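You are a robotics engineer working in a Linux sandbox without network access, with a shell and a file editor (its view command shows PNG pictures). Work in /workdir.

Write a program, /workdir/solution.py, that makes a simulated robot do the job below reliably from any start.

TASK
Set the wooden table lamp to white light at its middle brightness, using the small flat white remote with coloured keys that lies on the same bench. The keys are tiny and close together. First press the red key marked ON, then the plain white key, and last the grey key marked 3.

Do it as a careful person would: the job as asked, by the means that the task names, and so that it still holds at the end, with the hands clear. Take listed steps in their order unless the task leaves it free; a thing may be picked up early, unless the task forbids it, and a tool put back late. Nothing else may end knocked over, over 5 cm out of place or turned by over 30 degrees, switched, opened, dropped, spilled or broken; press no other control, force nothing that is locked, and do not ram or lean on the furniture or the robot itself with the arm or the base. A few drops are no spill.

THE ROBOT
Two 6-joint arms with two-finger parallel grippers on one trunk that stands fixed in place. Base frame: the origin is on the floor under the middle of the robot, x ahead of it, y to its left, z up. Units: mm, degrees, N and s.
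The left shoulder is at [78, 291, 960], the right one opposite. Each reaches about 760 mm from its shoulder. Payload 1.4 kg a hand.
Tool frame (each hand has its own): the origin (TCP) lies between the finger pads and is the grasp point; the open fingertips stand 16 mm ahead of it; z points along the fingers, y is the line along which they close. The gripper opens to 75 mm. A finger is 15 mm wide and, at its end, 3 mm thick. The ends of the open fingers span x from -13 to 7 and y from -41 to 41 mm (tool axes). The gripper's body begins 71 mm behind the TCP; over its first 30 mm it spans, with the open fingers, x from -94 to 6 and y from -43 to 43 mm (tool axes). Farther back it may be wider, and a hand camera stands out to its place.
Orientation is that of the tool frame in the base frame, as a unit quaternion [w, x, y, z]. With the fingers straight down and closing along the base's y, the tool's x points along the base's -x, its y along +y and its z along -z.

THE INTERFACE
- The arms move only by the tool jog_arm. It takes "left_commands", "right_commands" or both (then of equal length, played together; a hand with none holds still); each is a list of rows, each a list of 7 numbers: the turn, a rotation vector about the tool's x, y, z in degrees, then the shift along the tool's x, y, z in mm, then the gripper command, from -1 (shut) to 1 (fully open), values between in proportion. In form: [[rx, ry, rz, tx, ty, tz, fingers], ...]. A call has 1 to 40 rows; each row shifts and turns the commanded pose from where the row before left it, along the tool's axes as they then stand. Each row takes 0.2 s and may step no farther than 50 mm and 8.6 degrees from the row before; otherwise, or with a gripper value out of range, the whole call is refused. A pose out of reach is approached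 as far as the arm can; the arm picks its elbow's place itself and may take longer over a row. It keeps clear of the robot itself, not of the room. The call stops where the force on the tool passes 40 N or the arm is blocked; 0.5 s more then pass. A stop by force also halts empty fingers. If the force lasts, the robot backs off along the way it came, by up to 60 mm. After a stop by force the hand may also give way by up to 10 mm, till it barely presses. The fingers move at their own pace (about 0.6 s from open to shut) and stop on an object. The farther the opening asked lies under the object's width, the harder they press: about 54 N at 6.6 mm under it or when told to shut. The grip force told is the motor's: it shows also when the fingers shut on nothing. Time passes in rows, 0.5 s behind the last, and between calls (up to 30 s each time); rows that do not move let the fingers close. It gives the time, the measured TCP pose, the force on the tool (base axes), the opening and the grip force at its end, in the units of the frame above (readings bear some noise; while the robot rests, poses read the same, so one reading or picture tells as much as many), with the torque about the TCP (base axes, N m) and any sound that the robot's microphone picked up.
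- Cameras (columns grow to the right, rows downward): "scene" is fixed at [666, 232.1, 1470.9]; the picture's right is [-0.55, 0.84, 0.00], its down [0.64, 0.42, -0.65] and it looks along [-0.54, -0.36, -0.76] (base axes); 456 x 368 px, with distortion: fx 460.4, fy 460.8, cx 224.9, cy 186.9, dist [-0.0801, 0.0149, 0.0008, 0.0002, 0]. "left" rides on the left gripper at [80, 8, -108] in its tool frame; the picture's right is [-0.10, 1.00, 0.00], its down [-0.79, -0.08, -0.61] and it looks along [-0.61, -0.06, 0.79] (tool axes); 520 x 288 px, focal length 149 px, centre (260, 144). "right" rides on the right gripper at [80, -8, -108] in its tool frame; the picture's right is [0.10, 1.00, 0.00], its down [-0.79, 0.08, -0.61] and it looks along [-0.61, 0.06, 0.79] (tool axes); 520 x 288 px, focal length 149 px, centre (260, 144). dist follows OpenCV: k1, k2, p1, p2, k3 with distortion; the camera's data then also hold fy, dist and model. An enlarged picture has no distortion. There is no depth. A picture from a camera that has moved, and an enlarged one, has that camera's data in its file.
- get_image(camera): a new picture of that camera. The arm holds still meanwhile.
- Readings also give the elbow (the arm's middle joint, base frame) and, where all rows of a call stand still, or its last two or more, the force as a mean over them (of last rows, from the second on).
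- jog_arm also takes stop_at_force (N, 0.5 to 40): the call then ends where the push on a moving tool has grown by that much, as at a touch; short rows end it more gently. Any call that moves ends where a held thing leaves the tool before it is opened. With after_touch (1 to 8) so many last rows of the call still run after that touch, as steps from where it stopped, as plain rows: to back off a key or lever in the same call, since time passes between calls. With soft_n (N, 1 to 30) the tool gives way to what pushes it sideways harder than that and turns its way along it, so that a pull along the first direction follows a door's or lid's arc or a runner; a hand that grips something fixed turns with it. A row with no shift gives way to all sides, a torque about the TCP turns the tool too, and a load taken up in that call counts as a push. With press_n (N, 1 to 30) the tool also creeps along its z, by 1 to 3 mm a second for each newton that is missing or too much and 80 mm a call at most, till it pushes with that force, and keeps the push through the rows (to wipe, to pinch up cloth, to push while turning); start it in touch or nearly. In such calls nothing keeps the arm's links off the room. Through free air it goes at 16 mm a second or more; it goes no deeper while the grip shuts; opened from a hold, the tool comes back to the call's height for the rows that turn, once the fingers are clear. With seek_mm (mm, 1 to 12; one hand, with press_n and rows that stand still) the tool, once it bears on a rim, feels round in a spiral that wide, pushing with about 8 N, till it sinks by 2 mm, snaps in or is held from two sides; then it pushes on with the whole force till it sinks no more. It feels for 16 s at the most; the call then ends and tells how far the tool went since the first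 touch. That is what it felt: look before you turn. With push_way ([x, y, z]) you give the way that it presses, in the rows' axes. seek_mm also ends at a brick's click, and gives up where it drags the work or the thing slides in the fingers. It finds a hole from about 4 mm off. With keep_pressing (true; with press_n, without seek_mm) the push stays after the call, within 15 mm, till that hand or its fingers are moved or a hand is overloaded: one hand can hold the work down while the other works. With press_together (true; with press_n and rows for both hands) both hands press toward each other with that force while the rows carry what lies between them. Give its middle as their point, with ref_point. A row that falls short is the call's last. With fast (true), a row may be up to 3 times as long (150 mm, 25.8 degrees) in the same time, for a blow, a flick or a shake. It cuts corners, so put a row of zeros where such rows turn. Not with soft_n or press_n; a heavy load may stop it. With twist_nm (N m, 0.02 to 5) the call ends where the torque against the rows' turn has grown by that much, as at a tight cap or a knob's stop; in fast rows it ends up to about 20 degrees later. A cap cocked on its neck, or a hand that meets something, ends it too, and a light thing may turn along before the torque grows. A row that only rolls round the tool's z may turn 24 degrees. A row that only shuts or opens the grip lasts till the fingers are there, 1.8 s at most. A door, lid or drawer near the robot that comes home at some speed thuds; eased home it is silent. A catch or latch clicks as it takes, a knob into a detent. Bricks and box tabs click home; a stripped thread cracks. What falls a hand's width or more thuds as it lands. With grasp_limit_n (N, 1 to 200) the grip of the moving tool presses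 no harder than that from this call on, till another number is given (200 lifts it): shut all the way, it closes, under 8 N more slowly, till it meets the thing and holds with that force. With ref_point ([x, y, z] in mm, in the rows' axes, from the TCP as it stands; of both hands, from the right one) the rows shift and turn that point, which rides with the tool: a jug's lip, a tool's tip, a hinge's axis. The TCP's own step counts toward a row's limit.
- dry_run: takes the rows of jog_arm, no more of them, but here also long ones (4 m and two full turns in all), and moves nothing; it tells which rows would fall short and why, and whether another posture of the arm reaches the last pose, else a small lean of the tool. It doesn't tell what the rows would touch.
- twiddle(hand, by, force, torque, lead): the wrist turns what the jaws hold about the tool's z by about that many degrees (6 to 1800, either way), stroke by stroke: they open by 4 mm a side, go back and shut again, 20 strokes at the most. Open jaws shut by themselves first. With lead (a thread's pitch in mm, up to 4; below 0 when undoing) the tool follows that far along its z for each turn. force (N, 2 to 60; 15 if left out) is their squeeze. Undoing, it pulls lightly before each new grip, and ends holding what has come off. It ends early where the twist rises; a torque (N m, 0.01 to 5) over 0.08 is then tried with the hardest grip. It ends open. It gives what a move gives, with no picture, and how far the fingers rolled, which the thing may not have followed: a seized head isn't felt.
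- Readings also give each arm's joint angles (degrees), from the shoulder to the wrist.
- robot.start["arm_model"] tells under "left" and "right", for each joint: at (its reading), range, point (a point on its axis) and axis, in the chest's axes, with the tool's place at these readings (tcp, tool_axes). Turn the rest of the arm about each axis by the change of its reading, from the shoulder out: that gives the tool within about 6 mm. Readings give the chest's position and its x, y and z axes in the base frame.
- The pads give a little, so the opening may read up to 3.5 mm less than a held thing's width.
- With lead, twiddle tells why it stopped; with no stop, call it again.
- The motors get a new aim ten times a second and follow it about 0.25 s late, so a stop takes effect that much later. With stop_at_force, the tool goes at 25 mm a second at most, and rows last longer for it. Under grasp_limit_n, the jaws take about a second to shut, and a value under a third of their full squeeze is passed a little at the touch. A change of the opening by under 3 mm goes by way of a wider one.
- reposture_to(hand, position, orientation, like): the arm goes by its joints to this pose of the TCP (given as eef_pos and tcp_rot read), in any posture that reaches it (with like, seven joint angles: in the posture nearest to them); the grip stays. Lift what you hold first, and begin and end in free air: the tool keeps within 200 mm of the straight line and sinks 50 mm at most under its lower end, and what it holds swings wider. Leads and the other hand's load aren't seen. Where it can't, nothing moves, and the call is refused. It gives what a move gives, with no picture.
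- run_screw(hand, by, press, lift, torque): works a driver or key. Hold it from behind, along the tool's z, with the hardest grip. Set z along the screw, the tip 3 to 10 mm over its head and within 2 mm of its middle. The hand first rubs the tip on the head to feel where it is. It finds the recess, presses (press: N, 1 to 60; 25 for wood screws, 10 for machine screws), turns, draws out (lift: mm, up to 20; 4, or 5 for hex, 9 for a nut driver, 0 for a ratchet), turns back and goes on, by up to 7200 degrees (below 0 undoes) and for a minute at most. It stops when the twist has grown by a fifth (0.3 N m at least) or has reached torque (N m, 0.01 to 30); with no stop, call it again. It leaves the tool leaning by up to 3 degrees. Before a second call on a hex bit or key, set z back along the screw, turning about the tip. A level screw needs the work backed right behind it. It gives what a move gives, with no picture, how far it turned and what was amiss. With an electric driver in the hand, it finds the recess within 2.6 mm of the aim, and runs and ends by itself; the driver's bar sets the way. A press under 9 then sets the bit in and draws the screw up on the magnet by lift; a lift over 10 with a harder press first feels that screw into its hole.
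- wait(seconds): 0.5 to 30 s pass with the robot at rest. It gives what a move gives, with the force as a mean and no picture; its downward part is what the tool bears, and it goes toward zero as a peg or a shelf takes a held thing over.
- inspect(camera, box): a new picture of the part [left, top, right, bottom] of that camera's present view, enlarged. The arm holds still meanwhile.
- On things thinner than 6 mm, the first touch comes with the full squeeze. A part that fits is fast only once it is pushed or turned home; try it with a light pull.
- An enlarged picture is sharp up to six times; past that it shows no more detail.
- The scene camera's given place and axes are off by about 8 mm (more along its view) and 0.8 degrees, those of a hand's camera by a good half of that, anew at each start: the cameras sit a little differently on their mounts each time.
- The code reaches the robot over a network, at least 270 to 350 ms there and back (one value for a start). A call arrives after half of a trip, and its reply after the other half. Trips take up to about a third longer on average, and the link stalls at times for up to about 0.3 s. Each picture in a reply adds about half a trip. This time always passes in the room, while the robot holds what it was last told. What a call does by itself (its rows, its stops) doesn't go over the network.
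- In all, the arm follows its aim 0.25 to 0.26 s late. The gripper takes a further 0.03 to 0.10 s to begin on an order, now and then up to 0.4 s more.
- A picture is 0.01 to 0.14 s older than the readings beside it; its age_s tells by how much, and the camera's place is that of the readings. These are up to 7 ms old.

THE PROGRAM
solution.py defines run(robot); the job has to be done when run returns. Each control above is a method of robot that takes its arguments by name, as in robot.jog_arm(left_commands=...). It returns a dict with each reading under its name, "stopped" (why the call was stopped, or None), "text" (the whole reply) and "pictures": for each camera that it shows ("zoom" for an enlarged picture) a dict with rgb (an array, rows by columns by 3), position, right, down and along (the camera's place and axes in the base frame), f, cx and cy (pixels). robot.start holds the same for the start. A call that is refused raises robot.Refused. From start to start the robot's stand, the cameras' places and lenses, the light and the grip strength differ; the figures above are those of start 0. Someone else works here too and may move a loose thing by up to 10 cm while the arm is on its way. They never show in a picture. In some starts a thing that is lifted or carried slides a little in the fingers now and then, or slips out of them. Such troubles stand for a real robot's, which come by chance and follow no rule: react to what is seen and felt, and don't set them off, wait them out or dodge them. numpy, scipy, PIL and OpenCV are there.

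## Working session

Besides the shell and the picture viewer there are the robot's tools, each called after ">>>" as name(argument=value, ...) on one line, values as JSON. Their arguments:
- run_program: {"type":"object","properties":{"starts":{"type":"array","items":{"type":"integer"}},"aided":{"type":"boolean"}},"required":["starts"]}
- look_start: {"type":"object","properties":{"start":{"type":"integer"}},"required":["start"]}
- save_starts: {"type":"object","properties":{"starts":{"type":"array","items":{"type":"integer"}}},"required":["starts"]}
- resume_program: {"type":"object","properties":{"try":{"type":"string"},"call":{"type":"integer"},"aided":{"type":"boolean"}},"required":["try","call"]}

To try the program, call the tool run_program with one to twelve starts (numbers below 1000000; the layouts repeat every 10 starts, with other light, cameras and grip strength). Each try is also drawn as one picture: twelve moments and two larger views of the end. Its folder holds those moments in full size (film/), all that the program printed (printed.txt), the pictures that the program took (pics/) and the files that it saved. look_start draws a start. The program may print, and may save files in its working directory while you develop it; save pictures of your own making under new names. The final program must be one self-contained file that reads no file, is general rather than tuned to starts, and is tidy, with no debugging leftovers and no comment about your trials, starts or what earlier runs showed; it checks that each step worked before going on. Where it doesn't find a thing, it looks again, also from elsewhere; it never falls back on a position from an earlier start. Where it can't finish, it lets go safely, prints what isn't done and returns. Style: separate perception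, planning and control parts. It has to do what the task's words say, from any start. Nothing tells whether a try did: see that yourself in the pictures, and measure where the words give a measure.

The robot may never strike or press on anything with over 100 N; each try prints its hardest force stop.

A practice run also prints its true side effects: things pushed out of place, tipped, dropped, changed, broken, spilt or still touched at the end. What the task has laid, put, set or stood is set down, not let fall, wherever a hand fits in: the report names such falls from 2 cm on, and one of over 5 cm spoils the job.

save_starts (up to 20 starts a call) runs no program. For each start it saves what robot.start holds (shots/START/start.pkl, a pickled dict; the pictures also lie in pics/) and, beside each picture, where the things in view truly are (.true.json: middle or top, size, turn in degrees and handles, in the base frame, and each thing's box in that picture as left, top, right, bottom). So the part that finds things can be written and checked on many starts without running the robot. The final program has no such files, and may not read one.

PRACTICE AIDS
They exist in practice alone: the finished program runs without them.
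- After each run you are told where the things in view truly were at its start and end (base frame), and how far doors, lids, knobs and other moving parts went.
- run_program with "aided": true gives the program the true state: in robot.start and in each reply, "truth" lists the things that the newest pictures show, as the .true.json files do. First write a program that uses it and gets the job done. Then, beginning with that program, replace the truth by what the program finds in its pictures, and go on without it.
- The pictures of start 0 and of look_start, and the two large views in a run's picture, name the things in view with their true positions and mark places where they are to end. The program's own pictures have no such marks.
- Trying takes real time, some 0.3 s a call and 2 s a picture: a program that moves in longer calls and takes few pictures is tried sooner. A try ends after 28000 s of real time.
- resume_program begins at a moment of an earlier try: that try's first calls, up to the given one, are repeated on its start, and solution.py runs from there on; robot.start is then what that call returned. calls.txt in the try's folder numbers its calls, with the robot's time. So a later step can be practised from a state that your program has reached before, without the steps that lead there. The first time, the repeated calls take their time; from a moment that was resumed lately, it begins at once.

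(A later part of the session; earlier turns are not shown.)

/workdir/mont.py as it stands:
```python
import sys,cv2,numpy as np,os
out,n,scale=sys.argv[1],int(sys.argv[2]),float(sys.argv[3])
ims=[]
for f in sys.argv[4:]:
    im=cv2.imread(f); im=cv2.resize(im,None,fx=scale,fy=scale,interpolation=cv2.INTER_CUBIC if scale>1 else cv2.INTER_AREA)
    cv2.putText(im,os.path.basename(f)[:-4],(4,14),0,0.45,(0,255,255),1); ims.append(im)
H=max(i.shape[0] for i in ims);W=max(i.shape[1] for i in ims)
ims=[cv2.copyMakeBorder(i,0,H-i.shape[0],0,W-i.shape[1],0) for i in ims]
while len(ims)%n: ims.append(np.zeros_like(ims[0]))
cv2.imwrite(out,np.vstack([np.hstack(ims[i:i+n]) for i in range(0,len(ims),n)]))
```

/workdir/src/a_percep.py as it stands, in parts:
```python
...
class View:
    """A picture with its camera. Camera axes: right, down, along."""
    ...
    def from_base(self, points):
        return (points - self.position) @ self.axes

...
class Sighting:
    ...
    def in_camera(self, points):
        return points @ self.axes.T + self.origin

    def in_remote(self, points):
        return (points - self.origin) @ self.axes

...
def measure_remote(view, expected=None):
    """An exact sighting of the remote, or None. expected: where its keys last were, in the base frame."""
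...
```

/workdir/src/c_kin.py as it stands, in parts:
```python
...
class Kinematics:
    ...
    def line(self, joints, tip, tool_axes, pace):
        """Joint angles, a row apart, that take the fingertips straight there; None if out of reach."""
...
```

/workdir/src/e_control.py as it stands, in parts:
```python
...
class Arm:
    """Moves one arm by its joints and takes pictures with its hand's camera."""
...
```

>>> run_program(starts=[0,1,2,5,6,7], aided=true)

```text
start 0: the program crashed; ended at 31 s after 28 calls; force stops 0; side effects: none; picture: runs/008_start0/film.png
truly, at the start (base frame, mm): lamp remote on key middle [446.0, 1.0, 828.0], slid to -0.0 (shut 0.0, open 1.0); lamp remote white key middle [387.0, 14.0, 828.0], slid to -0.0 (shut 0.0, open 1.0); lamp remote level three key middle [416.0, 1.0, 828.0], slid to -0.0 (shut 0.0, open 1.0); table number one stand middle [476.0, 106.0, 931.0], turned 81.0 degrees; table lamp middle [515.0, -127.0, 1123.0], turned 91.0 degrees; lamp remote level five key middle [387.0, 1.0, 828.0], slid to -0.0 (shut 0.0, open 1.0); table number two stand middle [495.0, 213.0, 933.0], turned 85.0 degrees; lamp remote level four key middle [402.0, 1.0, 828.0], slid to -0.0 (shut 0.0, open 1.0); lamp remote pink key middle [402.0, 14.0, 828.0], slid to -0.0 (shut 0.0, open 1.0); lamp remote lime key middle [387.0, 27.0, 828.0], slid to -0.0 (shut 0.0, open 1.0); lamp remote level two key middle [431.0, 1.0, 828.0], slid to -0.0 (shut 0.0, open 1.0); lamp remote middle [410.0, 20.0, 823.0], turned -90.0 degrees; lamp remote off key middle [446.0, 14.0, 828.0], slid to -0.0 (shut 0.0, open 1.0); table number three stand middle [500.0, 301.0, 933.0], turned 87.0 degrees; oak beam offcut middle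 [511.0, 254.0, 856.0], turned 90.0 degrees; table number four stand middle [500.0, 392.0, 931.0], turned 85.0 degrees
truly, at the end (base frame, mm): lamp remote on key middle [446.0, 1.0, 828.0], slid to -0.0 (shut 0.0, open 1.0); lamp remote white key middle [387.0, 14.0, 828.0], slid to -0.0 (shut 0.0, open 1.0); lamp remote level three key middle [416.0, 1.0, 828.0], slid to -0.0 (shut 0.0, open 1.0); lamp remote level five key middle [387.0, 1.0, 828.0], slid to -0.0 (shut 0.0, open 1.0); lamp remote lime key middle [387.0, 27.0, 828.0], slid to -0.0 (shut 0.0, open 1.0); lamp remote coral key middle [387.0, 40.0, 828.0], slid to -0.0 (shut 0.0, open 1.0); lamp remote level four key middle [402.0, 1.0, 828.0], slid to -0.0 (shut 0.0, open 1.0); lamp remote pink key middle [402.0, 14.0, 828.0], slid to -0.0 (shut 0.0, open 1.0); lamp remote yellow key middle [402.0, 40.0, 828.0], slid to -0.0 (shut 0.0, open 1.0); lamp remote middle [410.0, 20.0, 823.0], turned -90.0 degrees; lamp remote purple key middle [416.0, 14.0, 828.0], slid to -0.0 (shut 0.0, open 1.0); lamp remote orange key middle [416.0, 40.0, 828.0], slid to -0.0 (shut 0.0, open 1.0); lamp remote level two key middle [431.0, 1.0, 828.0], slid to -0.0 (shut 0.0, open 1.0); lamp remote blue key middle [431.0, 14.0, 828.0], slid to -0.0 (shut 0.0, open 1.0); lamp remote off key middle [446.0, 14.0, 828.0], slid to -0.0 (shut 0.0, open 1.0); table number one stand middle [476.0, 106.0, 931.0], turned 81.0 degrees
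truly, parts that move: lamp remote on key slides from 0 (shut) to 1 (open) mm: -0 at the start, -0 to -0 on the way, -0 at the end; lamp remote white key slides from 0 (shut) to 1 (open) mm: -0 at the start, -0 to -0 on the way, -0 at the end; lamp remote level three key slides from 0 (shut) to 1 (open) mm: -0 at the start, -0 to -0 on the way, -0 at the end; lamp remote level five key slides from 0 (shut) to 1 (open) mm: -0 at the start, -0 to -0 on the way, -0 at the end; lamp remote level four key slides from 0 (shut) to 1 (open) mm: -0 at the start, -0 to -0 on the way, -0 at the end; lamp remote pink key slides from 0 (shut) to 1 (open) mm: -0 at the start, -0 to -0 on the way, -0 at the end; lamp remote lime key slides from 0 (shut) to 1 (open) mm: -0 at the start, -0 to -0 on the way, -0 at the end; lamp remote level two key slides from 0 (shut) to 1 (open) mm: -0 at the start, -0 to -0 on the way, -0 at the end
                                                                                                                                                                                                                                                                                                                                                                                                                                                                                                                                                                                                                                                                                                                                                                                                                                                                                                                                                                                                                                                                                                                                                                                                                                                                                                                                                                                                                                                                                                                          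                                                                                                                                                                                                                                                                                                                                 
Traceback (most recent call last):
  File "solution.py", line 572, in run
    pr.hover(key,R); pr.push(key,pr.settle(key))
    ~~~~~~~~^^^^^^^
  File "solution.py", line 505, in hover
    above = self.arm.tip - self.offset(key) + HOVER * UP
                           ~~~~~~~~~~~^^^^^
  File "solution.py", line 499, in offset
    sighting = self.sight(view)
  File "solution.py", line 492, in sight
    raise Setback("the remote is out of sight")
<run_path>.Setback: the remote is out of sight

start 1: the program ran to its end; ended at 107 s after 100 calls; force stops 0; side effects: none; picture: runs/008_start1/film.png
truly, at the start (base frame, mm): lamp remote on key middle [496.0, 50.0, 828.0], slid to -0.0 (shut 0.0, open 1.0); lamp remote white key middle [437.0, 63.0, 828.0], slid to -0.0 (shut 0.0, open 1.0); lamp remote level three key middle [466.0, 50.0, 828.0], slid to -0.0 (shut 0.0, open 1.0); table number one stand middle [526.0, 156.0, 931.0], turned 81.0 degrees; table number two stand middle [545.0, 263.0, 933.0], turned 85.0 degrees; lamp remote coral key middle [437.0, 89.0, 828.0], slid to -0.0 (shut 0.0, open 1.0); lamp remote yellow key middle [452.0, 89.0, 828.0], slid to -0.0 (shut 0.0, open 1.0); lamp remote lime key middle [437.0, 76.0, 828.0], slid to -0.0 (shut 0.0, open 1.0); table number three stand middle [550.0, 351.0, 933.0], turned 87.0 degrees; lamp remote orange key middle [466.0, 89.0, 828.0], slid to -0.0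 (shut 0.0, open 1.0); lamp remote sky key middle [452.0, 76.0, 828.0], slid to -0.0 (shut 0.0, open 1.0); oak beam offcut middle [561.0, 304.0, 856.0], turned 90.0 degrees; lamp remote red key middle [481.0, 89.0, 828.0], slid to -0.0 (shut 0.0, open 1.0); lamp remote teal key middle [466.0, 76.0, 828.0], slid to -0.0 (shut 0.0, open 1.0); lamp remote pink key middle [452.0, 63.0, 828.0], slid to -0.0 (shut 0.0, open 1.0); lamp remote middle [460.0, 70.0, 823.0], turned -90.0 degrees
truly, at the end (base frame, mm): lamp remote on key middle [498.0, 55.0, 828.0], slid to -0.0 (shut 0.0, open 1.0); lamp remote white key middle [439.0, 67.0, 828.0], slid to -0.0 (shut 0.0, open 1.0); lamp remote level three key middle [469.0, 55.0, 828.0], slid to -0.0 (shut 0.0, open 1.0); lamp remote level five key middle [439.0, 54.0, 828.0], slid to -0.0 (shut 0.0, open 1.0); lamp remote lime key middle [439.0, 80.0, 828.0], slid to -0.0 (shut 0.0, open 1.0); lamp remote coral key middle [438.0, 93.0, 828.0], slid to -0.0 (shut 0.0, open 1.0); lamp remote level four key middle [454.0, 54.0, 828.0], slid to -0.0 (shut 0.0, open 1.0); lamp remote pink key middle [454.0, 67.0, 828.0], slid to -0.0 (shut 0.0, open 1.0); lamp remote sky key middle [453.0, 80.0, 828.0], slid to -0.0 (shut 0.0, open 1.0); lamp remote yellow key middle [453.0, 93.0, 828.0], slid to -0.0 (shut 0.0, open 1.0); lamp remote middle [462.0, 74.0, 823.0], turned -89.0 degrees; lamp remote purple key middle [469.0, 68.0, 828.0], slid to -0.0 (shut 0.0, open 1.0); lamp remote teal key middle [468.0, 81.0, 828.0], slid to -0.0 (shut 0.0, open 1.0); lamp remote orange key middle [468.0, 94.0, 828.0], slid to -0.0 (shut 0.0, open 1.0); lamp remote level two key middle [484.0, 55.0, 828.0], slid to -0.0 (shut 0.0, open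 1.0); lamp remote blue key middle [483.0, 68.0, 828.0], slid to -0.0 (shut 0.0, open 1.0)
truly, parts that move: lamp remote on key slides from 0 (shut) to 1 (open) mm: -0 at the start, -0 to 1.2 on the way, -0 at the end; lamp remote white key slides from 0 (shut) to 1 (open) mm: -0 at the start, -0 to 1.2 on the way, -0 at the end; lamp remote level three key slides from 0 (shut) to 1 (open) mm: -0 at the start, -0 to 1.2 on the way, -0 at the end; lamp remote coral key slides from 0 (shut) to 1 (open) mm: -0 at the start, -0 to -0 on the way, -0 at the end; lamp remote yellow key slides from 0 (shut) to 1 (open) mm: -0 at the start, -0 to -0 on the way, -0 at the end; lamp remote lime key slides from 0 (shut) to 1 (open) mm: -0 at the start, -0 to -0 on the way, -0 at the end; lamp remote orange key slides from 0 (shut) to 1 (open) mm: -0 at the start, -0 to -0 on the way, -0 at the end; lamp remote sky key slides from 0 (shut) to 1 (open) mm: -0 at the start, -0 to -0 on the way, -0 at the end

start 2: the program ran to its end; ended at 120 s after 100 calls; force stops 0; side effects: none; picture: runs/008_start2/film.png
truly, at the start (base frame, mm): lamp remote on key middle [496.0, 1.0, 828.0], slid to -0.0 (shut 0.0, open 1.0); lamp remote white key middle [437.0, 14.0, 828.0], slid to -0.0 (shut 0.0, open 1.0); lamp remote level three key middle [466.0, 1.0, 828.0], slid to -0.0 (shut 0.0, open 1.0); lamp remote coral key middle [437.0, 40.0, 828.0], slid to -0.0 (shut 0.0, open 1.0); table number one stand middle [526.0, 106.0, 931.0], turned 81.0 degrees; lamp remote lime key middle [437.0, 27.0, 828.0], slid to -0.0 (shut 0.0, open 1.0); lamp remote yellow key middle [452.0, 40.0, 828.0], slid to -0.0 (shut 0.0, open 1.0); lamp remote level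 five key middle [437.0, 1.0, 828.0], slid to -0.0 (shut 0.0, open 1.0); lamp remote sky key middle [452.0, 27.0, 828.0], slid to -0.0 (shut 0.0, open 1.0); lamp remote orange key middle [466.0, 40.0, 828.0], slid to -0.0 (shut 0.0, open 1.0); lamp remote pink key middle [452.0, 14.0, 828.0], slid to -0.0 (shut 0.0, open 1.0); lamp remote level four key middle [452.0, 1.0, 828.0], slid to -0.0 (shut 0.0, open 1.0); lamp remote teal key middle [466.0, 27.0, 828.0], slid to -0.0 (shut 0.0, open 1.0); lamp remote middle [460.0, 20.0, 823.0], turned -90.0 degrees; lamp remote red key middle [481.0, 40.0, 828.0], slid to -0.0 (shut 0.0, open 1.0); lamp remote purple key middle [466.0, 14.0, 828.0], slid to -0.0 (shut 0.0, open 1.0)
truly, at the end (base frame, mm): lamp remote on key middle [498.0, 5.0, 828.0], slid to -0.0 (shut 0.0, open 1.0); lamp remote white key middle [439.0, 17.0, 828.0], slid to -0.0 (shut 0.0, open 1.0); lamp remote level three key middle [469.0, 4.0, 828.0], slid to -0.0 (shut 0.0, open 1.0); lamp remote level five key middle [439.0, 4.0, 828.0], slid to -0.0 (shut 0.0, open 1.0); lamp remote lime key middle [439.0, 30.0, 828.0], slid to -0.0 (shut 0.0, open 1.0); lamp remote coral key middle [439.0, 43.0, 828.0], slid to -0.0 (shut 0.0, open 1.0); lamp remote level four key middle [454.0, 4.0, 828.0], slid to -0.0 (shut 0.0, open 1.0); lamp remote pink key middle [454.0, 17.0, 828.0], slid to -0.0 (shut 0.0, open 1.0); lamp remote sky key middle [454.0, 30.0, 828.0], slid to -0.0 (shut 0.0, open 1.0); lamp remote yellow key middle [453.0, 43.0, 828.0], slid to -0.0 (shut 0.0, open 1.0); lamp remote purple key middle [469.0, 17.0, 828.0], slid to -0.0 (shut 0.0, open 1.0); lamp remote middle [462.0, 24.0, 823.0], turned -89.0 degrees; lamp remote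 teal key middle [468.0, 30.0, 828.0], slid to -0.0 (shut 0.0, open 1.0); lamp remote orange key middle [468.0, 43.0, 828.0], slid to -0.0 (shut 0.0, open 1.0); lamp remote level two key middle [484.0, 4.0, 828.0], slid to -0.0 (shut 0.0, open 1.0); lamp remote blue key middle [483.0, 17.0, 828.0], slid to -0.0 (shut 0.0, open 1.0)
truly, parts that move: lamp remote on key slides from 0 (shut) to 1 (open) mm: -0 at the start, -0 to 1.2 on the way, -0 at the end; lamp remote white key slides from 0 (shut) to 1 (open) mm: -0 at the start, -0 to 1.2 on the way, -0 at the end; lamp remote level three key slides from 0 (shut) to 1 (open) mm: -0 at the start, -0 to 1.2 on the way, -0 at the end; lamp remote coral key slides from 0 (shut) to 1 (open) mm: -0 at the start, -0 to -0 on the way, -0 at the end; lamp remote lime key slides from 0 (shut) to 1 (open) mm: -0 at the start, -0 to -0 on the way, -0 at the end; lamp remote yellow key slides from 0 (shut) to 1 (open) mm: -0 at the start, -0 to -0 on the way, -0 at the end; lamp remote level five key slides from 0 (shut) to 1 (open) mm: -0 at the start, -0 to -0 on the way, -0 at the end; lamp remote sky key slides from 0 (shut) to 1 (open) mm: -0 at the start, -0 to -0 on the way, -0 at the end

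start 5: the program ran to its end; ended at 116 s after 102 calls; force stops 0; side effects: none; picture: runs/008_start5/film.png
truly, at the start (base frame, mm): lamp remote on key middle [496.0, 0.0, 828.0], slid to -0.0 (shut 0.0, open 1.0); lamp remote white key middle [437.0, 13.0, 828.0], slid to -0.0 (shut 0.0, open 1.0); lamp remote level three key middle [466.0, 0.0, 828.0], slid to -0.0 (shut 0.0, open 1.0); lamp remote coral key middle [437.0, 39.0, 828.0], slid to -0.0 (shut 0.0, open 1.0); table number one stand middle [526.0, 106.0, 931.0], turned 81.0 degrees; lamp remote lime key middle [437.0, 26.0, 828.0], slid to -0.0 (shut 0.0, open 1.0); lamp remote yellow key middle [452.0, 39.0, 828.0], slid to -0.0 (shut 0.0, open 1.0); lamp remote sky key middle [452.0, 26.0, 828.0], slid to -0.0 (shut 0.0, open 1.0); lamp remote level five key middle [437.0, 0.0, 828.0], slid to -0.0 (shut 0.0, open 1.0); lamp remote orange key middle [466.0, 39.0, 828.0], slid to -0.0 (shut 0.0, open 1.0); lamp remote pink key middle [452.0, 13.0, 828.0], slid to -0.0 (shut 0.0, open 1.0); lamp remote teal key middle [466.0, 26.0, 828.0], slid to -0.0 (shut 0.0, open 1.0); lamp remote middle [460.0, 20.0, 823.0], turned -90.0 degrees; lamp remote level four key middle [452.0, 0.0, 828.0], slid to -0.0 (shut 0.0, open 1.0); lamp remote red key middle [481.0, 39.0, 828.0], slid to -0.0 (shut 0.0, open 1.0); lamp remote purple key middle [466.0, 13.0, 828.0], slid to -0.0 (shut 0.0, open 1.0)
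truly, at the end (base frame, mm): lamp remote on key middle [497.0, 3.0, 828.0], slid to -0.0 (shut 0.0, open 1.0); lamp remote white key middle [438.0, 16.0, 828.0], slid to -0.0 (shut 0.0, open 1.0); lamp remote level three key middle [467.0, 3.0, 828.0], slid to -0.0 (shut 0.0, open 1.0); lamp remote level five key middle [438.0, 3.0, 828.0], slid to -0.0 (shut 0.0, open 1.0); lamp remote lime key middle [437.0, 29.0, 828.0], slid to -0.0 (shut 0.0, open 1.0); lamp remote coral key middle [437.0, 42.0, 828.0], slid to -0.0 (shut 0.0, open 1.0); lamp remote level four key middle [453.0, 3.0, 828.0], slid to -0.0 (shut 0.0, open 1.0); lamp remote pink key middle [452.0, 16.0, 828.0], slid to -0.0 (shut 0.0, open 1.0); lamp remote sky key middle [452.0, 29.0, 828.0], slid to -0.0 (shut 0.0, open 1.0); lamp remote yellow key middle [452.0, 42.0, 828.0], slid to -0.0 (shut 0.0, open 1.0); lamp remote purple key middle [467.0, 16.0, 828.0], slid to -0.0 (shut 0.0, open 1.0); lamp remote middle [461.0, 22.0, 823.0], turned -89.0 degrees; lamp remote teal key middle [467.0, 29.0, 828.0], slid to -0.0 (shut 0.0, open 1.0); lamp remote orange key middle [467.0, 42.0, 828.0], slid to -0.0 (shut 0.0, open 1.0); lamp remote level two key middle [482.0, 3.0, 828.0], slid to -0.0 (shut 0.0, open 1.0); lamp remote blue key middle [482.0, 16.0, 828.0], slid to -0.0 (shut 0.0, open 1.0)
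truly, parts that move: lamp remote on key slides from 0 (shut) to 1 (open) mm: -0 at the start, -0 to 1.2 on the way, -0 at the end; lamp remote white key slides from 0 (shut) to 1 (open) mm: -0 at the start, -0 to 1.2 on the way, -0 at the end; lamp remote level three key slides from 0 (shut) to 1 (open) mm: -0 at the start, -0 to 1.2 on the way, -0 at the end; lamp remote coral key slides from 0 (shut) to 1 (open) mm: -0 at the start, -0 to -0 on the way, -0 at the end; lamp remote lime key slides from 0 (shut) to 1 (open) mm: -0 at the start, -0 to -0 on the way, -0 at the end; lamp remote yellow key slides from 0 (shut) to 1 (open) mm: -0 at the start, -0 to -0 on the way, -0 at the end; lamp remote sky key slides from 0 (shut) to 1 (open) mm: -0 at the start, -0 to -0 on the way, -0 at the end; lamp remote level five key slides from 0 (shut) to 1 (open) mm: -0 at the start, -0 to -0 on the way, -0 at the end

start 6: the program ran to its end; ended at 111 s after 100 calls; force stops 0; side effects: none; picture: runs/008_start6/film.png
truly, at the start (base frame, mm): lamp remote on key middle [446.0, 1.0, 828.0], slid to -0.0 (shut 0.0, open 1.0); lamp remote white key middle [387.0, 14.0, 828.0], slid to -0.0 (shut 0.0, open 1.0); lamp remote level three key middle [416.0, 1.0, 828.0], slid to -0.0 (shut 0.0, open 1.0); table lamp middle [515.0, -127.0, 1123.0], turned 91.0 degrees; lamp remote coral key middle [387.0, 40.0, 828.0], slid to -0.0 (shut 0.0, open 1.0); lamp remote lime key middle [387.0, 27.0, 828.0], slid to -0.0 (shut 0.0, open 1.0); lamp remote yellow key middle [402.0, 40.0, 828.0], slid to -0.0 (shut 0.0, open 1.0); lamp remote level five key middle [387.0, 1.0, 828.0], slid to -0.0 (shut 0.0, open 1.0); lamp remote sky key middle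 [402.0, 27.0, 828.0], slid to -0.0 (shut 0.0, open 1.0); table number one stand middle [476.0, 106.0, 931.0], turned 81.0 degrees; lamp remote pink key middle [402.0, 14.0, 828.0], slid to -0.0 (shut 0.0, open 1.0); lamp remote orange key middle [416.0, 40.0, 828.0], slid to -0.0 (shut 0.0, open 1.0); lamp remote level four key middle [402.0, 1.0, 828.0], slid to -0.0 (shut 0.0, open 1.0); lamp remote teal key middle [416.0, 27.0, 828.0], slid to -0.0 (shut 0.0, open 1.0); lamp remote middle [410.0, 20.0, 823.0], turned -90.0 degrees; lamp remote purple key middle [416.0, 14.0, 828.0], slid to -0.0 (shut 0.0, open 1.0)
truly, at the end (base frame, mm): lamp remote on key middle [447.0, 4.0, 828.0], slid to -0.0 (shut 0.0, open 1.0); lamp remote white key middle [388.0, 16.0, 828.0], slid to -0.0 (shut 0.0, open 1.0); lamp remote level three key middle [418.0, 3.0, 828.0], slid to -0.0 (shut 0.0, open 1.0); lamp remote level five key middle [388.0, 3.0, 828.0], slid to -0.0 (shut 0.0, open 1.0); lamp remote lime key middle [388.0, 29.0, 828.0], slid to -0.0 (shut 0.0, open 1.0); lamp remote level four key middle [403.0, 3.0, 828.0], slid to -0.0 (shut 0.0, open 1.0); lamp remote coral key middle [387.0, 42.0, 828.0], slid to -0.0 (shut 0.0, open 1.0); lamp remote pink key middle [403.0, 16.0, 828.0], slid to -0.0 (shut 0.0, open 1.0); lamp remote sky key middle [402.0, 29.0, 828.0], slid to -0.0 (shut 0.0, open 1.0); lamp remote yellow key middle [402.0, 42.0, 828.0], slid to -0.0 (shut 0.0, open 1.0); lamp remote purple key middle [417.0, 16.0, 828.0], slid to -0.0 (shut 0.0, open 1.0); lamp remote middle [411.0, 23.0, 823.0], turned -89.0 degrees; lamp remote teal key middle [417.0, 29.0, 828.0], slid to -0.0 (shut 0.0, open 1.0); lamp remote orange key middle [417.0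, 42.0, 828.0], slid to -0.0 (shut 0.0, open 1.0); lamp remote level two key middle [432.0, 4.0, 828.0], slid to -0.0 (shut 0.0, open 1.0); lamp remote blue key middle [432.0, 17.0, 828.0], slid to -0.0 (shut 0.0, open 1.0)
truly, parts that move: lamp remote on key slides from 0 (shut) to 1 (open) mm: -0 at the start, -0 to 1.2 on the way, -0 at the end; lamp remote white key slides from 0 (shut) to 1 (open) mm: -0 at the start, -0 to 1.2 on the way, -0 at the end; lamp remote level three key slides from 0 (shut) to 1 (open) mm: -0 at the start, -0 to 1.2 on the way, -0 at the end; lamp remote coral key slides from 0 (shut) to 1 (open) mm: -0 at the start, -0 to -0 on the way, -0 at the end; lamp remote lime key slides from 0 (shut) to 1 (open) mm: -0 at the start, -0 to -0 on the way, -0 at the end; lamp remote yellow key slides from 0 (shut) to 1 (open) mm: -0 at the start, -0 to -0 on the way, -0 at the end; lamp remote level five key slides from 0 (shut) to 1 (open) mm: -0 at the start, -0 to -0 on the way, -0 at the end; lamp remote sky key slides from 0 (shut) to 1 (open) mm: -0 at the start, -0 to -0 on the way, -0 at the end

start 7: the program crashed; ended at 31 s after 28 calls; force stops 0; side effects: none; picture: runs/008_start7/film.png
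truly, at the start (base frame, mm): lamp remote on key middle [496.0, 51.0, 828.0], slid to -0.0 (shut 0.0, open 1.0); lamp remote white key middle [437.0, 64.0, 828.0], slid to -0.0 (shut 0.0, open 1.0); lamp remote level three key middle [466.0, 51.0, 828.0], slid to -0.0 (shut 0.0, open 1.0); lamp remote level five key middle [437.0, 51.0, 828.0], slid to -0.0 (shut 0.0, open 1.0); lamp remote level four key middle [452.0, 51.0, 828.0], slid to -0.0 (shut 0.0, open 1.0); lamp remote lime key middle [437.0, 77.0, 828.0], slid to -0.0 (shut 0.0, open 1.0); lamp remote pink key middle [452.0, 64.0, 828.0], slid to -0.0 (shut 0.0, open 1.0); lamp remote coral key middle [437.0, 90.0, 828.0], slid to -0.0 (shut 0.0, open 1.0); lamp remote sky key middle [452.0, 77.0, 828.0], slid to -0.0 (shut 0.0, open 1.0); lamp remote purple key middle [466.0, 64.0, 828.0], slid to -0.0 (shut 0.0, open 1.0); lamp remote middle [460.0, 70.0, 823.0], turned -90.0 degrees; lamp remote yellow key middle [452.0, 90.0, 828.0], slid to -0.0 (shut 0.0, open 1.0); lamp remote level two key middle [481.0, 51.0, 828.0], slid to -0.0 (shut 0.0, open 1.0); lamp remote teal key middle [466.0, 77.0, 828.0], slid to -0.0 (shut 0.0, open 1.0); lamp remote blue key middle [481.0, 64.0, 828.0], slid to -0.0 (shut 0.0, open 1.0); lamp remote orange key middle [466.0, 90.0, 828.0], slid to -0.0 (shut 0.0, open 1.0)
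truly, at the end (base frame, mm): lamp remote on key middle [496.0, 51.0, 828.0], slid to -0.0 (shut 0.0, open 1.0); lamp remote white key middle [437.0, 64.0, 828.0], slid to -0.0 (shut 0.0, open 1.0); lamp remote level three key middle [466.0, 51.0, 828.0], slid to -0.0 (shut 0.0, open 1.0); lamp remote level five key middle [437.0, 51.0, 828.0], slid to -0.0 (shut 0.0, open 1.0); lamp remote lime key middle [437.0, 77.0, 828.0], slid to -0.0 (shut 0.0, open 1.0); lamp remote coral key middle [437.0, 90.0, 828.0], slid to -0.0 (shut 0.0, open 1.0); lamp remote level four key middle [452.0, 51.0, 828.0], slid to -0.0 (shut 0.0, open 1.0); lamp remote pink key middle [452.0, 64.0, 828.0], slid to -0.0 (shut 0.0, open 1.0); lamp remote sky key middle [452.0, 77.0, 828.0], slid to -0.0 (shut 0.0, open 1.0); lamp remote yellow key middle [452.0, 90.0, 828.0], slid to -0.0 (shut 0.0, open 1.0); lamp remote middle [460.0, 70.0, 823.0], turned -90.0 degrees; lamp remote purple key middle [466.0, 64.0, 828.0], slid to -0.0 (shut 0.0, open 1.0); lamp remote teal key middle [466.0, 77.0, 828.0], slid to -0.0 (shut 0.0, open 1.0); lamp remote orange key middle [466.0, 90.0, 828.0], slid to -0.0 (shut 0.0, open 1.0); lamp remote level two key middle [481.0, 51.0, 828.0], slid to -0.0 (shut 0.0, open 1.0); lamp remote blue key middle [481.0, 64.0, 828.0], slid to -0.0 (shut 0.0, open 1.0)
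truly, parts that move: lamp remote on key slides from 0 (shut) to 1 (open) mm: -0 at the start, -0 to -0 on the way, -0 at the end; lamp remote white key slides from 0 (shut) to 1 (open) mm: -0 at the start, -0 to -0 on the way, -0 at the end; lamp remote level three key slides from 0 (shut) to 1 (open) mm: -0 at the start, -0 to -0 on the way, -0 at the end; lamp remote level five key slides from 0 (shut) to 1 (open) mm: -0 at the start, -0 to -0 on the way, -0 at the end; lamp remote level four key slides from 0 (shut) to 1 (open) mm: -0 at the start, -0 to -0 on the way, -0 at the end; lamp remote lime key slides from 0 (shut) to 1 (open) mm: -0 at the start, -0 to -0 on the way, -0 at the end; lamp remote pink key slides from 0 (shut) to 1 (open) mm: -0 at the start, -0 to -0 on the way, -0 at the end; lamp remote coral key slides from 0 (shut) to 1 (open) mm: -0 at the start, -0 to -0 on the way, -0 at the end
                                                                                                                                                                                                                                                                                                                                                                                                                                                                                                                                                                                                                                                                                                                                                                                                                                                                                                                                                                                                                                                                                                                                                                                                                                                                                                                                                                                                                                                                                                                              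                                                                                                                                                                                                                                                                                                                             
Traceback (most recent call last):
  File "solution.py", line 572, in run
    pr.hover(key,R); pr.push(key,pr.settle(key))
    ~~~~~~~~^^^^^^^
  File "solution.py", line 505, in hover
    above = self.arm.tip - self.offset(key) + HOVER * UP
                           ~~~~~~~~~~~^^^^^
  File "solution.py", line 499, in offset
    sighting = self.sight(view)
  File "solution.py", line 492, in sight
    raise Setback("the remote is out of sight")
<run_path>.Setback: the remote is out of sight
```

```bash
cd /workdir; grep -hE "DBG|PUSH|tip |lost|^clicks" runs/008_start*/printed.txt | grep -v self | sed 's/  */ /g; s/ key \[.*\] \([0-9]* 0\.[0-9]*\) \[.*\]/ \1/'| cut -c1-150; grep " 3 off" runs/008_start2/printed.txt | sed 's/  */ /g; s/key.*//' | tail -9
```

```text
DBG scales [1.0208, 1.0145, 1.0219, 1.0176, 1.0183, 1.0195] 3.75 12.26
tip [ 4.5 -14.3 143.5]
DBG scales [0.9576, 0.9474, 0.9595, 0.9489, 0.9572, 0.9505] 4.47 21.33
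tip [ 5.6 -19.2 140.9]
PUSH ON clicks 0 1 47 ON off [ 1.4 0.4 -1. ] dq [ 0. -2.3 -0.6 0.2 -0. 0.1] 18 0.06 1 {'on key': 1.2}
PUSH white clicks 1 2 69 white off [ 0.7 -0.2 -0. ] dq [ 0. -2.4 -0.4 0.1 -0.2 -0.3] 8 0.04 2 {'white key': 1.2}
PUSH 3 clicks 3 3 97 3 off [ 0.2 -0.5 -0.9] dq [-0. -2.5 -0.5 -0. -0.2 -0.2] 14 0.06 3 {'level three key': 1.2}
clicks 3
DBG scales [0.9317, 0.9443, 0.9319, 0.9494, 0.9337, 0.9433] -0.08 26.14
tip [ 0.8 -21.3 141.6]
PUSH ON clicks 1 1 51 ON off [ 0.6 0.1 -0.7] dq [ 0.1 -2.6 -0.7 0.4 -0.2 -0.1] 18 0.06 1 {'on key': 1.2}
PUSH white clicks 1 2 73 white off [-0.7 0. 0.2] dq [-0. -2.4 -0.6 0.5 -0. -0.2] 7 0.05 2 {'white key': 1.2}
PUSH 3 clicks 2 3 97 3 off [ 0.7 -0.4 -0.6] dq [-0. -2. -1.1 0.8 -0.2 0.1] 14 0.07 3 {'level three key': 1.2}
clicks 3
DBG scales [1.051, 1.0373, 1.0498, 1.0337, 1.0357, 1.0419] -2.16 8.73
tip [ -1. -13.4 142.6]
PUSH ON clicks 0 1 53 ON off [-0.6 0.4 -0.4] dq [ 0.1 -2.6 -0.2 0.2 0.1 0.1] 18 0.06 1 {'on key': 1.2}
PUSH white clicks 1 2 75 white off [0. 0.6 0.5] dq [ 0.1 -2.7 -0.3 0.5 0.1 0.1] 8 0.04 2 {'white key': 1.2}
PUSH 3 clicks 2 3 99 3 off [ 0.6 0.2 -0.2] dq [ 0.1 -2.4 -0.4 0.4 -0. 0.2] 14 0.06 3 {'level three key': 1.2}
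clicks 3
DBG scales [1.0571, 1.0336, 1.0515, 1.0411, 1.0459, 1.0426] -0.35 6.82
tip [ 1.2 -11.9 142.3]
PUSH ON clicks 0 1 51 ON off [ 0.8 0.2 -0.5] dq [ 0. -2.3 -0.7 0.5 -0. 0.3] 18 0.04 1 {'on key': 1.2}
PUSH white clicks 1 2 73 white off [-0.4 0.2 0.3] dq [-0.1 -2.5 -0.7 0.8 0.1 0.2] 9 0.08 2 {'white key': 1.2}
PUSH 3 clicks 2 3 97 3 off [ 0.6 0.3 -0.3] dq [ 0.1 -2.4 -0.3 0.1 -0.4 0.1] 14 0.05 3 {'level three key': 1.2}
clicks 3
DBG scales [1.0534, 1.0479, 1.053, 1.0414, 1.0537, 1.0473] -1.38 13.8
tip [ -0.2 -16.6 149. ]
81 3 off [ 6.5 5.3 46.9] dq [ 0.2 -0.6 0.1 -0.2 0.1 0.1] 
83 3 off [ 5.7 3.5 37.9] dq [ 0. -0.9 0.1 -0.2 -0.1 0.1] 
85 3 off [ 3.4 1.9 22.5] dq [ 0.1 -0.5 0.1 -0.3 0. 0.1] 
87 3 off [ 2.2 1.1 15.8] dq [ 0.1 -0.7 0.2 -0.2 0. 0.1] 
89 3 off [ 2.4 1.1 13. ] dq [ 0.1 -1.1 0.4 -0.4 0. 0.2] 
91 3 off [ 0.8 -0.3 6.2] dq [ 0.1 -0.8 0.2 -0.1 0.1 0.1] 
93 3 off [ 0.4 -0.7 3.3] dq [ 0. -0.7 0.2 -0. 0. 0.1] 
95 3 off [ 0.1 -0.9 2. ] dq [ 0.1 -0.7 0.2 0.2 0. 0.1] 
PUSH 3 clicks 2 3 97 3 off [ 0.7 -0.4 -0.6] dq [-0. -2. -1.1 0.8 -0.2 0.1] 
```

```bash
cd /workdir; python3 mont.py mine/a.png 3 0.9 $(ls runs/008_start0/pics/*zoom.png | tail -1) $(ls runs/008_start7/pics/*zoom.png | tail -1) $(ls runs/008_start6/pics/*right.png | sed -n 2p) $(ls runs/008_start6/pics/*zoom.png | sed -n 1p) runs/008_start6/pics/*scene.png
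```

```text
(no output)
```

View /workdir/mine/a.png

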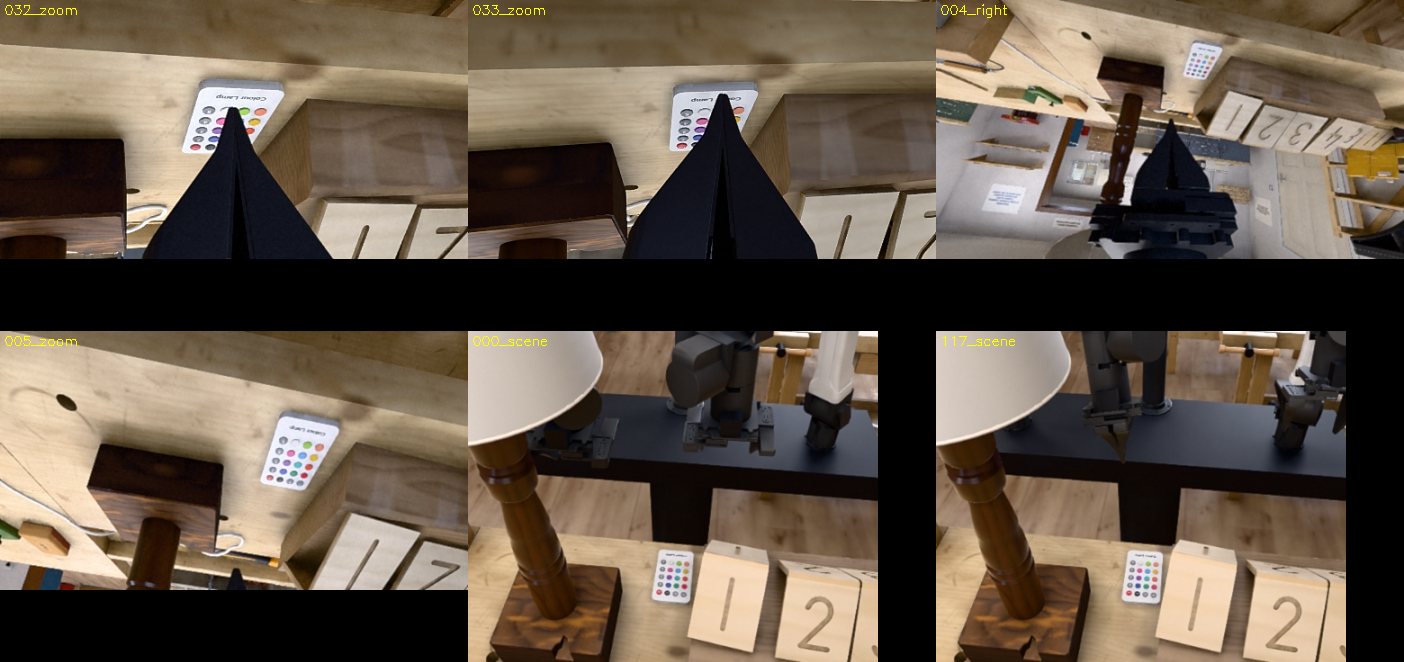

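```bash
cd /workdir; cat > src/b_stereo.py <<'EOF'


def own_hand(mount):
    """The pixels of a hand camera that its shut gripper may cover. mount: its View in the tool frame."""
    outline = [(12, 0, 20), (12, 22, -30), (12, 32, -52), (12, 58, -52), (12, 66, -90), (-40, 75, -130)]
    outline = np.array(outline + [(x, -y, z) for x, y, z in reversed(outline)], float)
    mask = np.zeros(mount.size[::-1], np.uint8)
    cv2.fillPoly(mask, [mount.pixels(mount.from_base(outline)).astype(np.int32)], 1)
    return cv2.dilate(mask, np.ones((17, 17), np.uint8)) > 0


def surroundings(shots, hidden):
    """Points on the things round the remote, in its frame, by plane-sweep stereo.

    shots: pairs of a whole picture and a sighting from the same place. hidden: pixels to leave out.
    """
    def mean(image):
        return cv2.GaussianBlur(image, (0, 0), 2.2)

    def texture(view):
        grey = np.sqrt(view.rgb.mean(axis=2) + 10)
        return cv2.GaussianBlur(grey, (0, 0), 0.7) - cv2.GaussianBlur(grey, (0, 0), 2.5)

    (view, sighting), others = shots[0], shots[1:]
    rays = view.rays(np.stack(np.meshgrid(*map(np.arange, view.size)), axis=-1)).astype(np.float32)
    depths = 1 / np.linspace(1 / 90, 1 / 3000, 110)
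    reference = texture(view)
    energy = mean(reference ** 2)
    likeness = np.zeros((len(depths), *reference.shape), np.float32)
    witnesses = np.zeros_like(likeness)
    for other, other_sighting in others:
        layers = np.dstack([texture(other), ~hidden]).astype(np.float32)
        origin = other_sighting.in_camera(sighting.in_remote(np.zeros(3))).astype(np.float32)
        turned = rays @ (sighting.axes @ other_sighting.axes.T).astype(np.float32)
        for i, depth in enumerate(depths):
            pixels = other.pixels(origin + float(depth) * turned).astype(np.float32)
            warped, shows = cv2.split(cv2.remap(layers, pixels, None, cv2.INTER_LINEAR))
            likeness[i] += shows * 2 * mean(warped * reference) / (energy + mean(warped ** 2) + 1e-3)
            witnesses[i] += shows
    likeness /= np.maximum(witnesses, 2)
    best = likeness.argmax(axis=0)
    peak = likeness.max(axis=0)
    likeness[np.abs(np.arange(len(depths))[:, None, None] - best) < 6] = -1
    sure = (peak > 0.75) & (1 - peak < 0.6 * (1 - likeness.max(axis=0))) & ~hidden & (best > 0)
    layer = cv2.filterSpeckles(np.where(sure, best, -9).astype(np.int16), -9, 60, 1)[0]
    return sighting.in_remote(rays[layer > 0] * depths[layer[layer > 0], None])
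EOF
cat > t6.py <<'EOF'
import sys,time,pickle
for f in 'a_percep b_finger b_stereo c_kin e_control'.split(): exec(open(f'src/{f}.py').read())
class Rb: pass
def top(P):
    im=np.full((330,440,3),40,np.uint8)
    P=P[np.argsort(P[:,2])]
    col=cv2.applyColorMap(np.clip(P[:,2]+8,0,255).astype(np.uint8)[:,None],cv2.COLORMAP_TURBO)[:,0]
    u=(220-P[:,1]*.9).astype(int);v=(200-P[:,0]*.9).astype(int);ok=(u>=0)&(u<439)&(v>=0)&(v<329)&(P[:,2]>-30)
    for a in (0,1):
        for b in (0,1): im[v[ok]+a,u[ok]+b]=col[ok]
    cv2.rectangle(im,(220-27,200-39),(220+27,200+51),(255,255,255)); cv2.circle(im,(220+132,200-89),25,(255,255,255)); cv2.line(im,(190,0),(190,235),(255,255,255))
    return im
if __name__=='__main__':
  out=[]
  for st in (0,1,2,5,6,7):
    log=pickle.load(open(f'runs/008_start{st}/log.pkl','rb')); rb=Rb();rb.start=log[0][2];A=Arm(rb,'right')
    shots=[(View(r['pictures']['right']),measure_remote(View(log[i+2][2]['pictures']['zoom']))) for i,(n,k,r) in enumerate(log[:25]) if n=='get_image']
    shots=[s for s in shots if s[1]]
    t=time.time();hid=own_hand(A.mount);P=np.vstack([surroundings(shots[i:]+shots[:i],hid) for i in (0,2)]);print(st,len(shots),len(P),time.time()-t)
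    out.append(top(P))
    if st==6: m=shots[0][0].rgb.copy();m[hid,1]+=50
  cv2.imwrite('mine/a.png',np.vstack([np.hstack(out[:3]),np.hstack(out[3:])]))
  cv2.imwrite('mine/b.png',m[:,:,::-1].clip(0,255).astype('u1'))
EOF
python3 t6.py
```

```text
0 4 95559 4.359141826629639
1 4 118060 3.602201223373413
2 4 101756 3.806535482406616
5 4 119968 3.92158842086792
6 4 110701 3.6894774436950684
7 4 116323 3.5581178665161133
```

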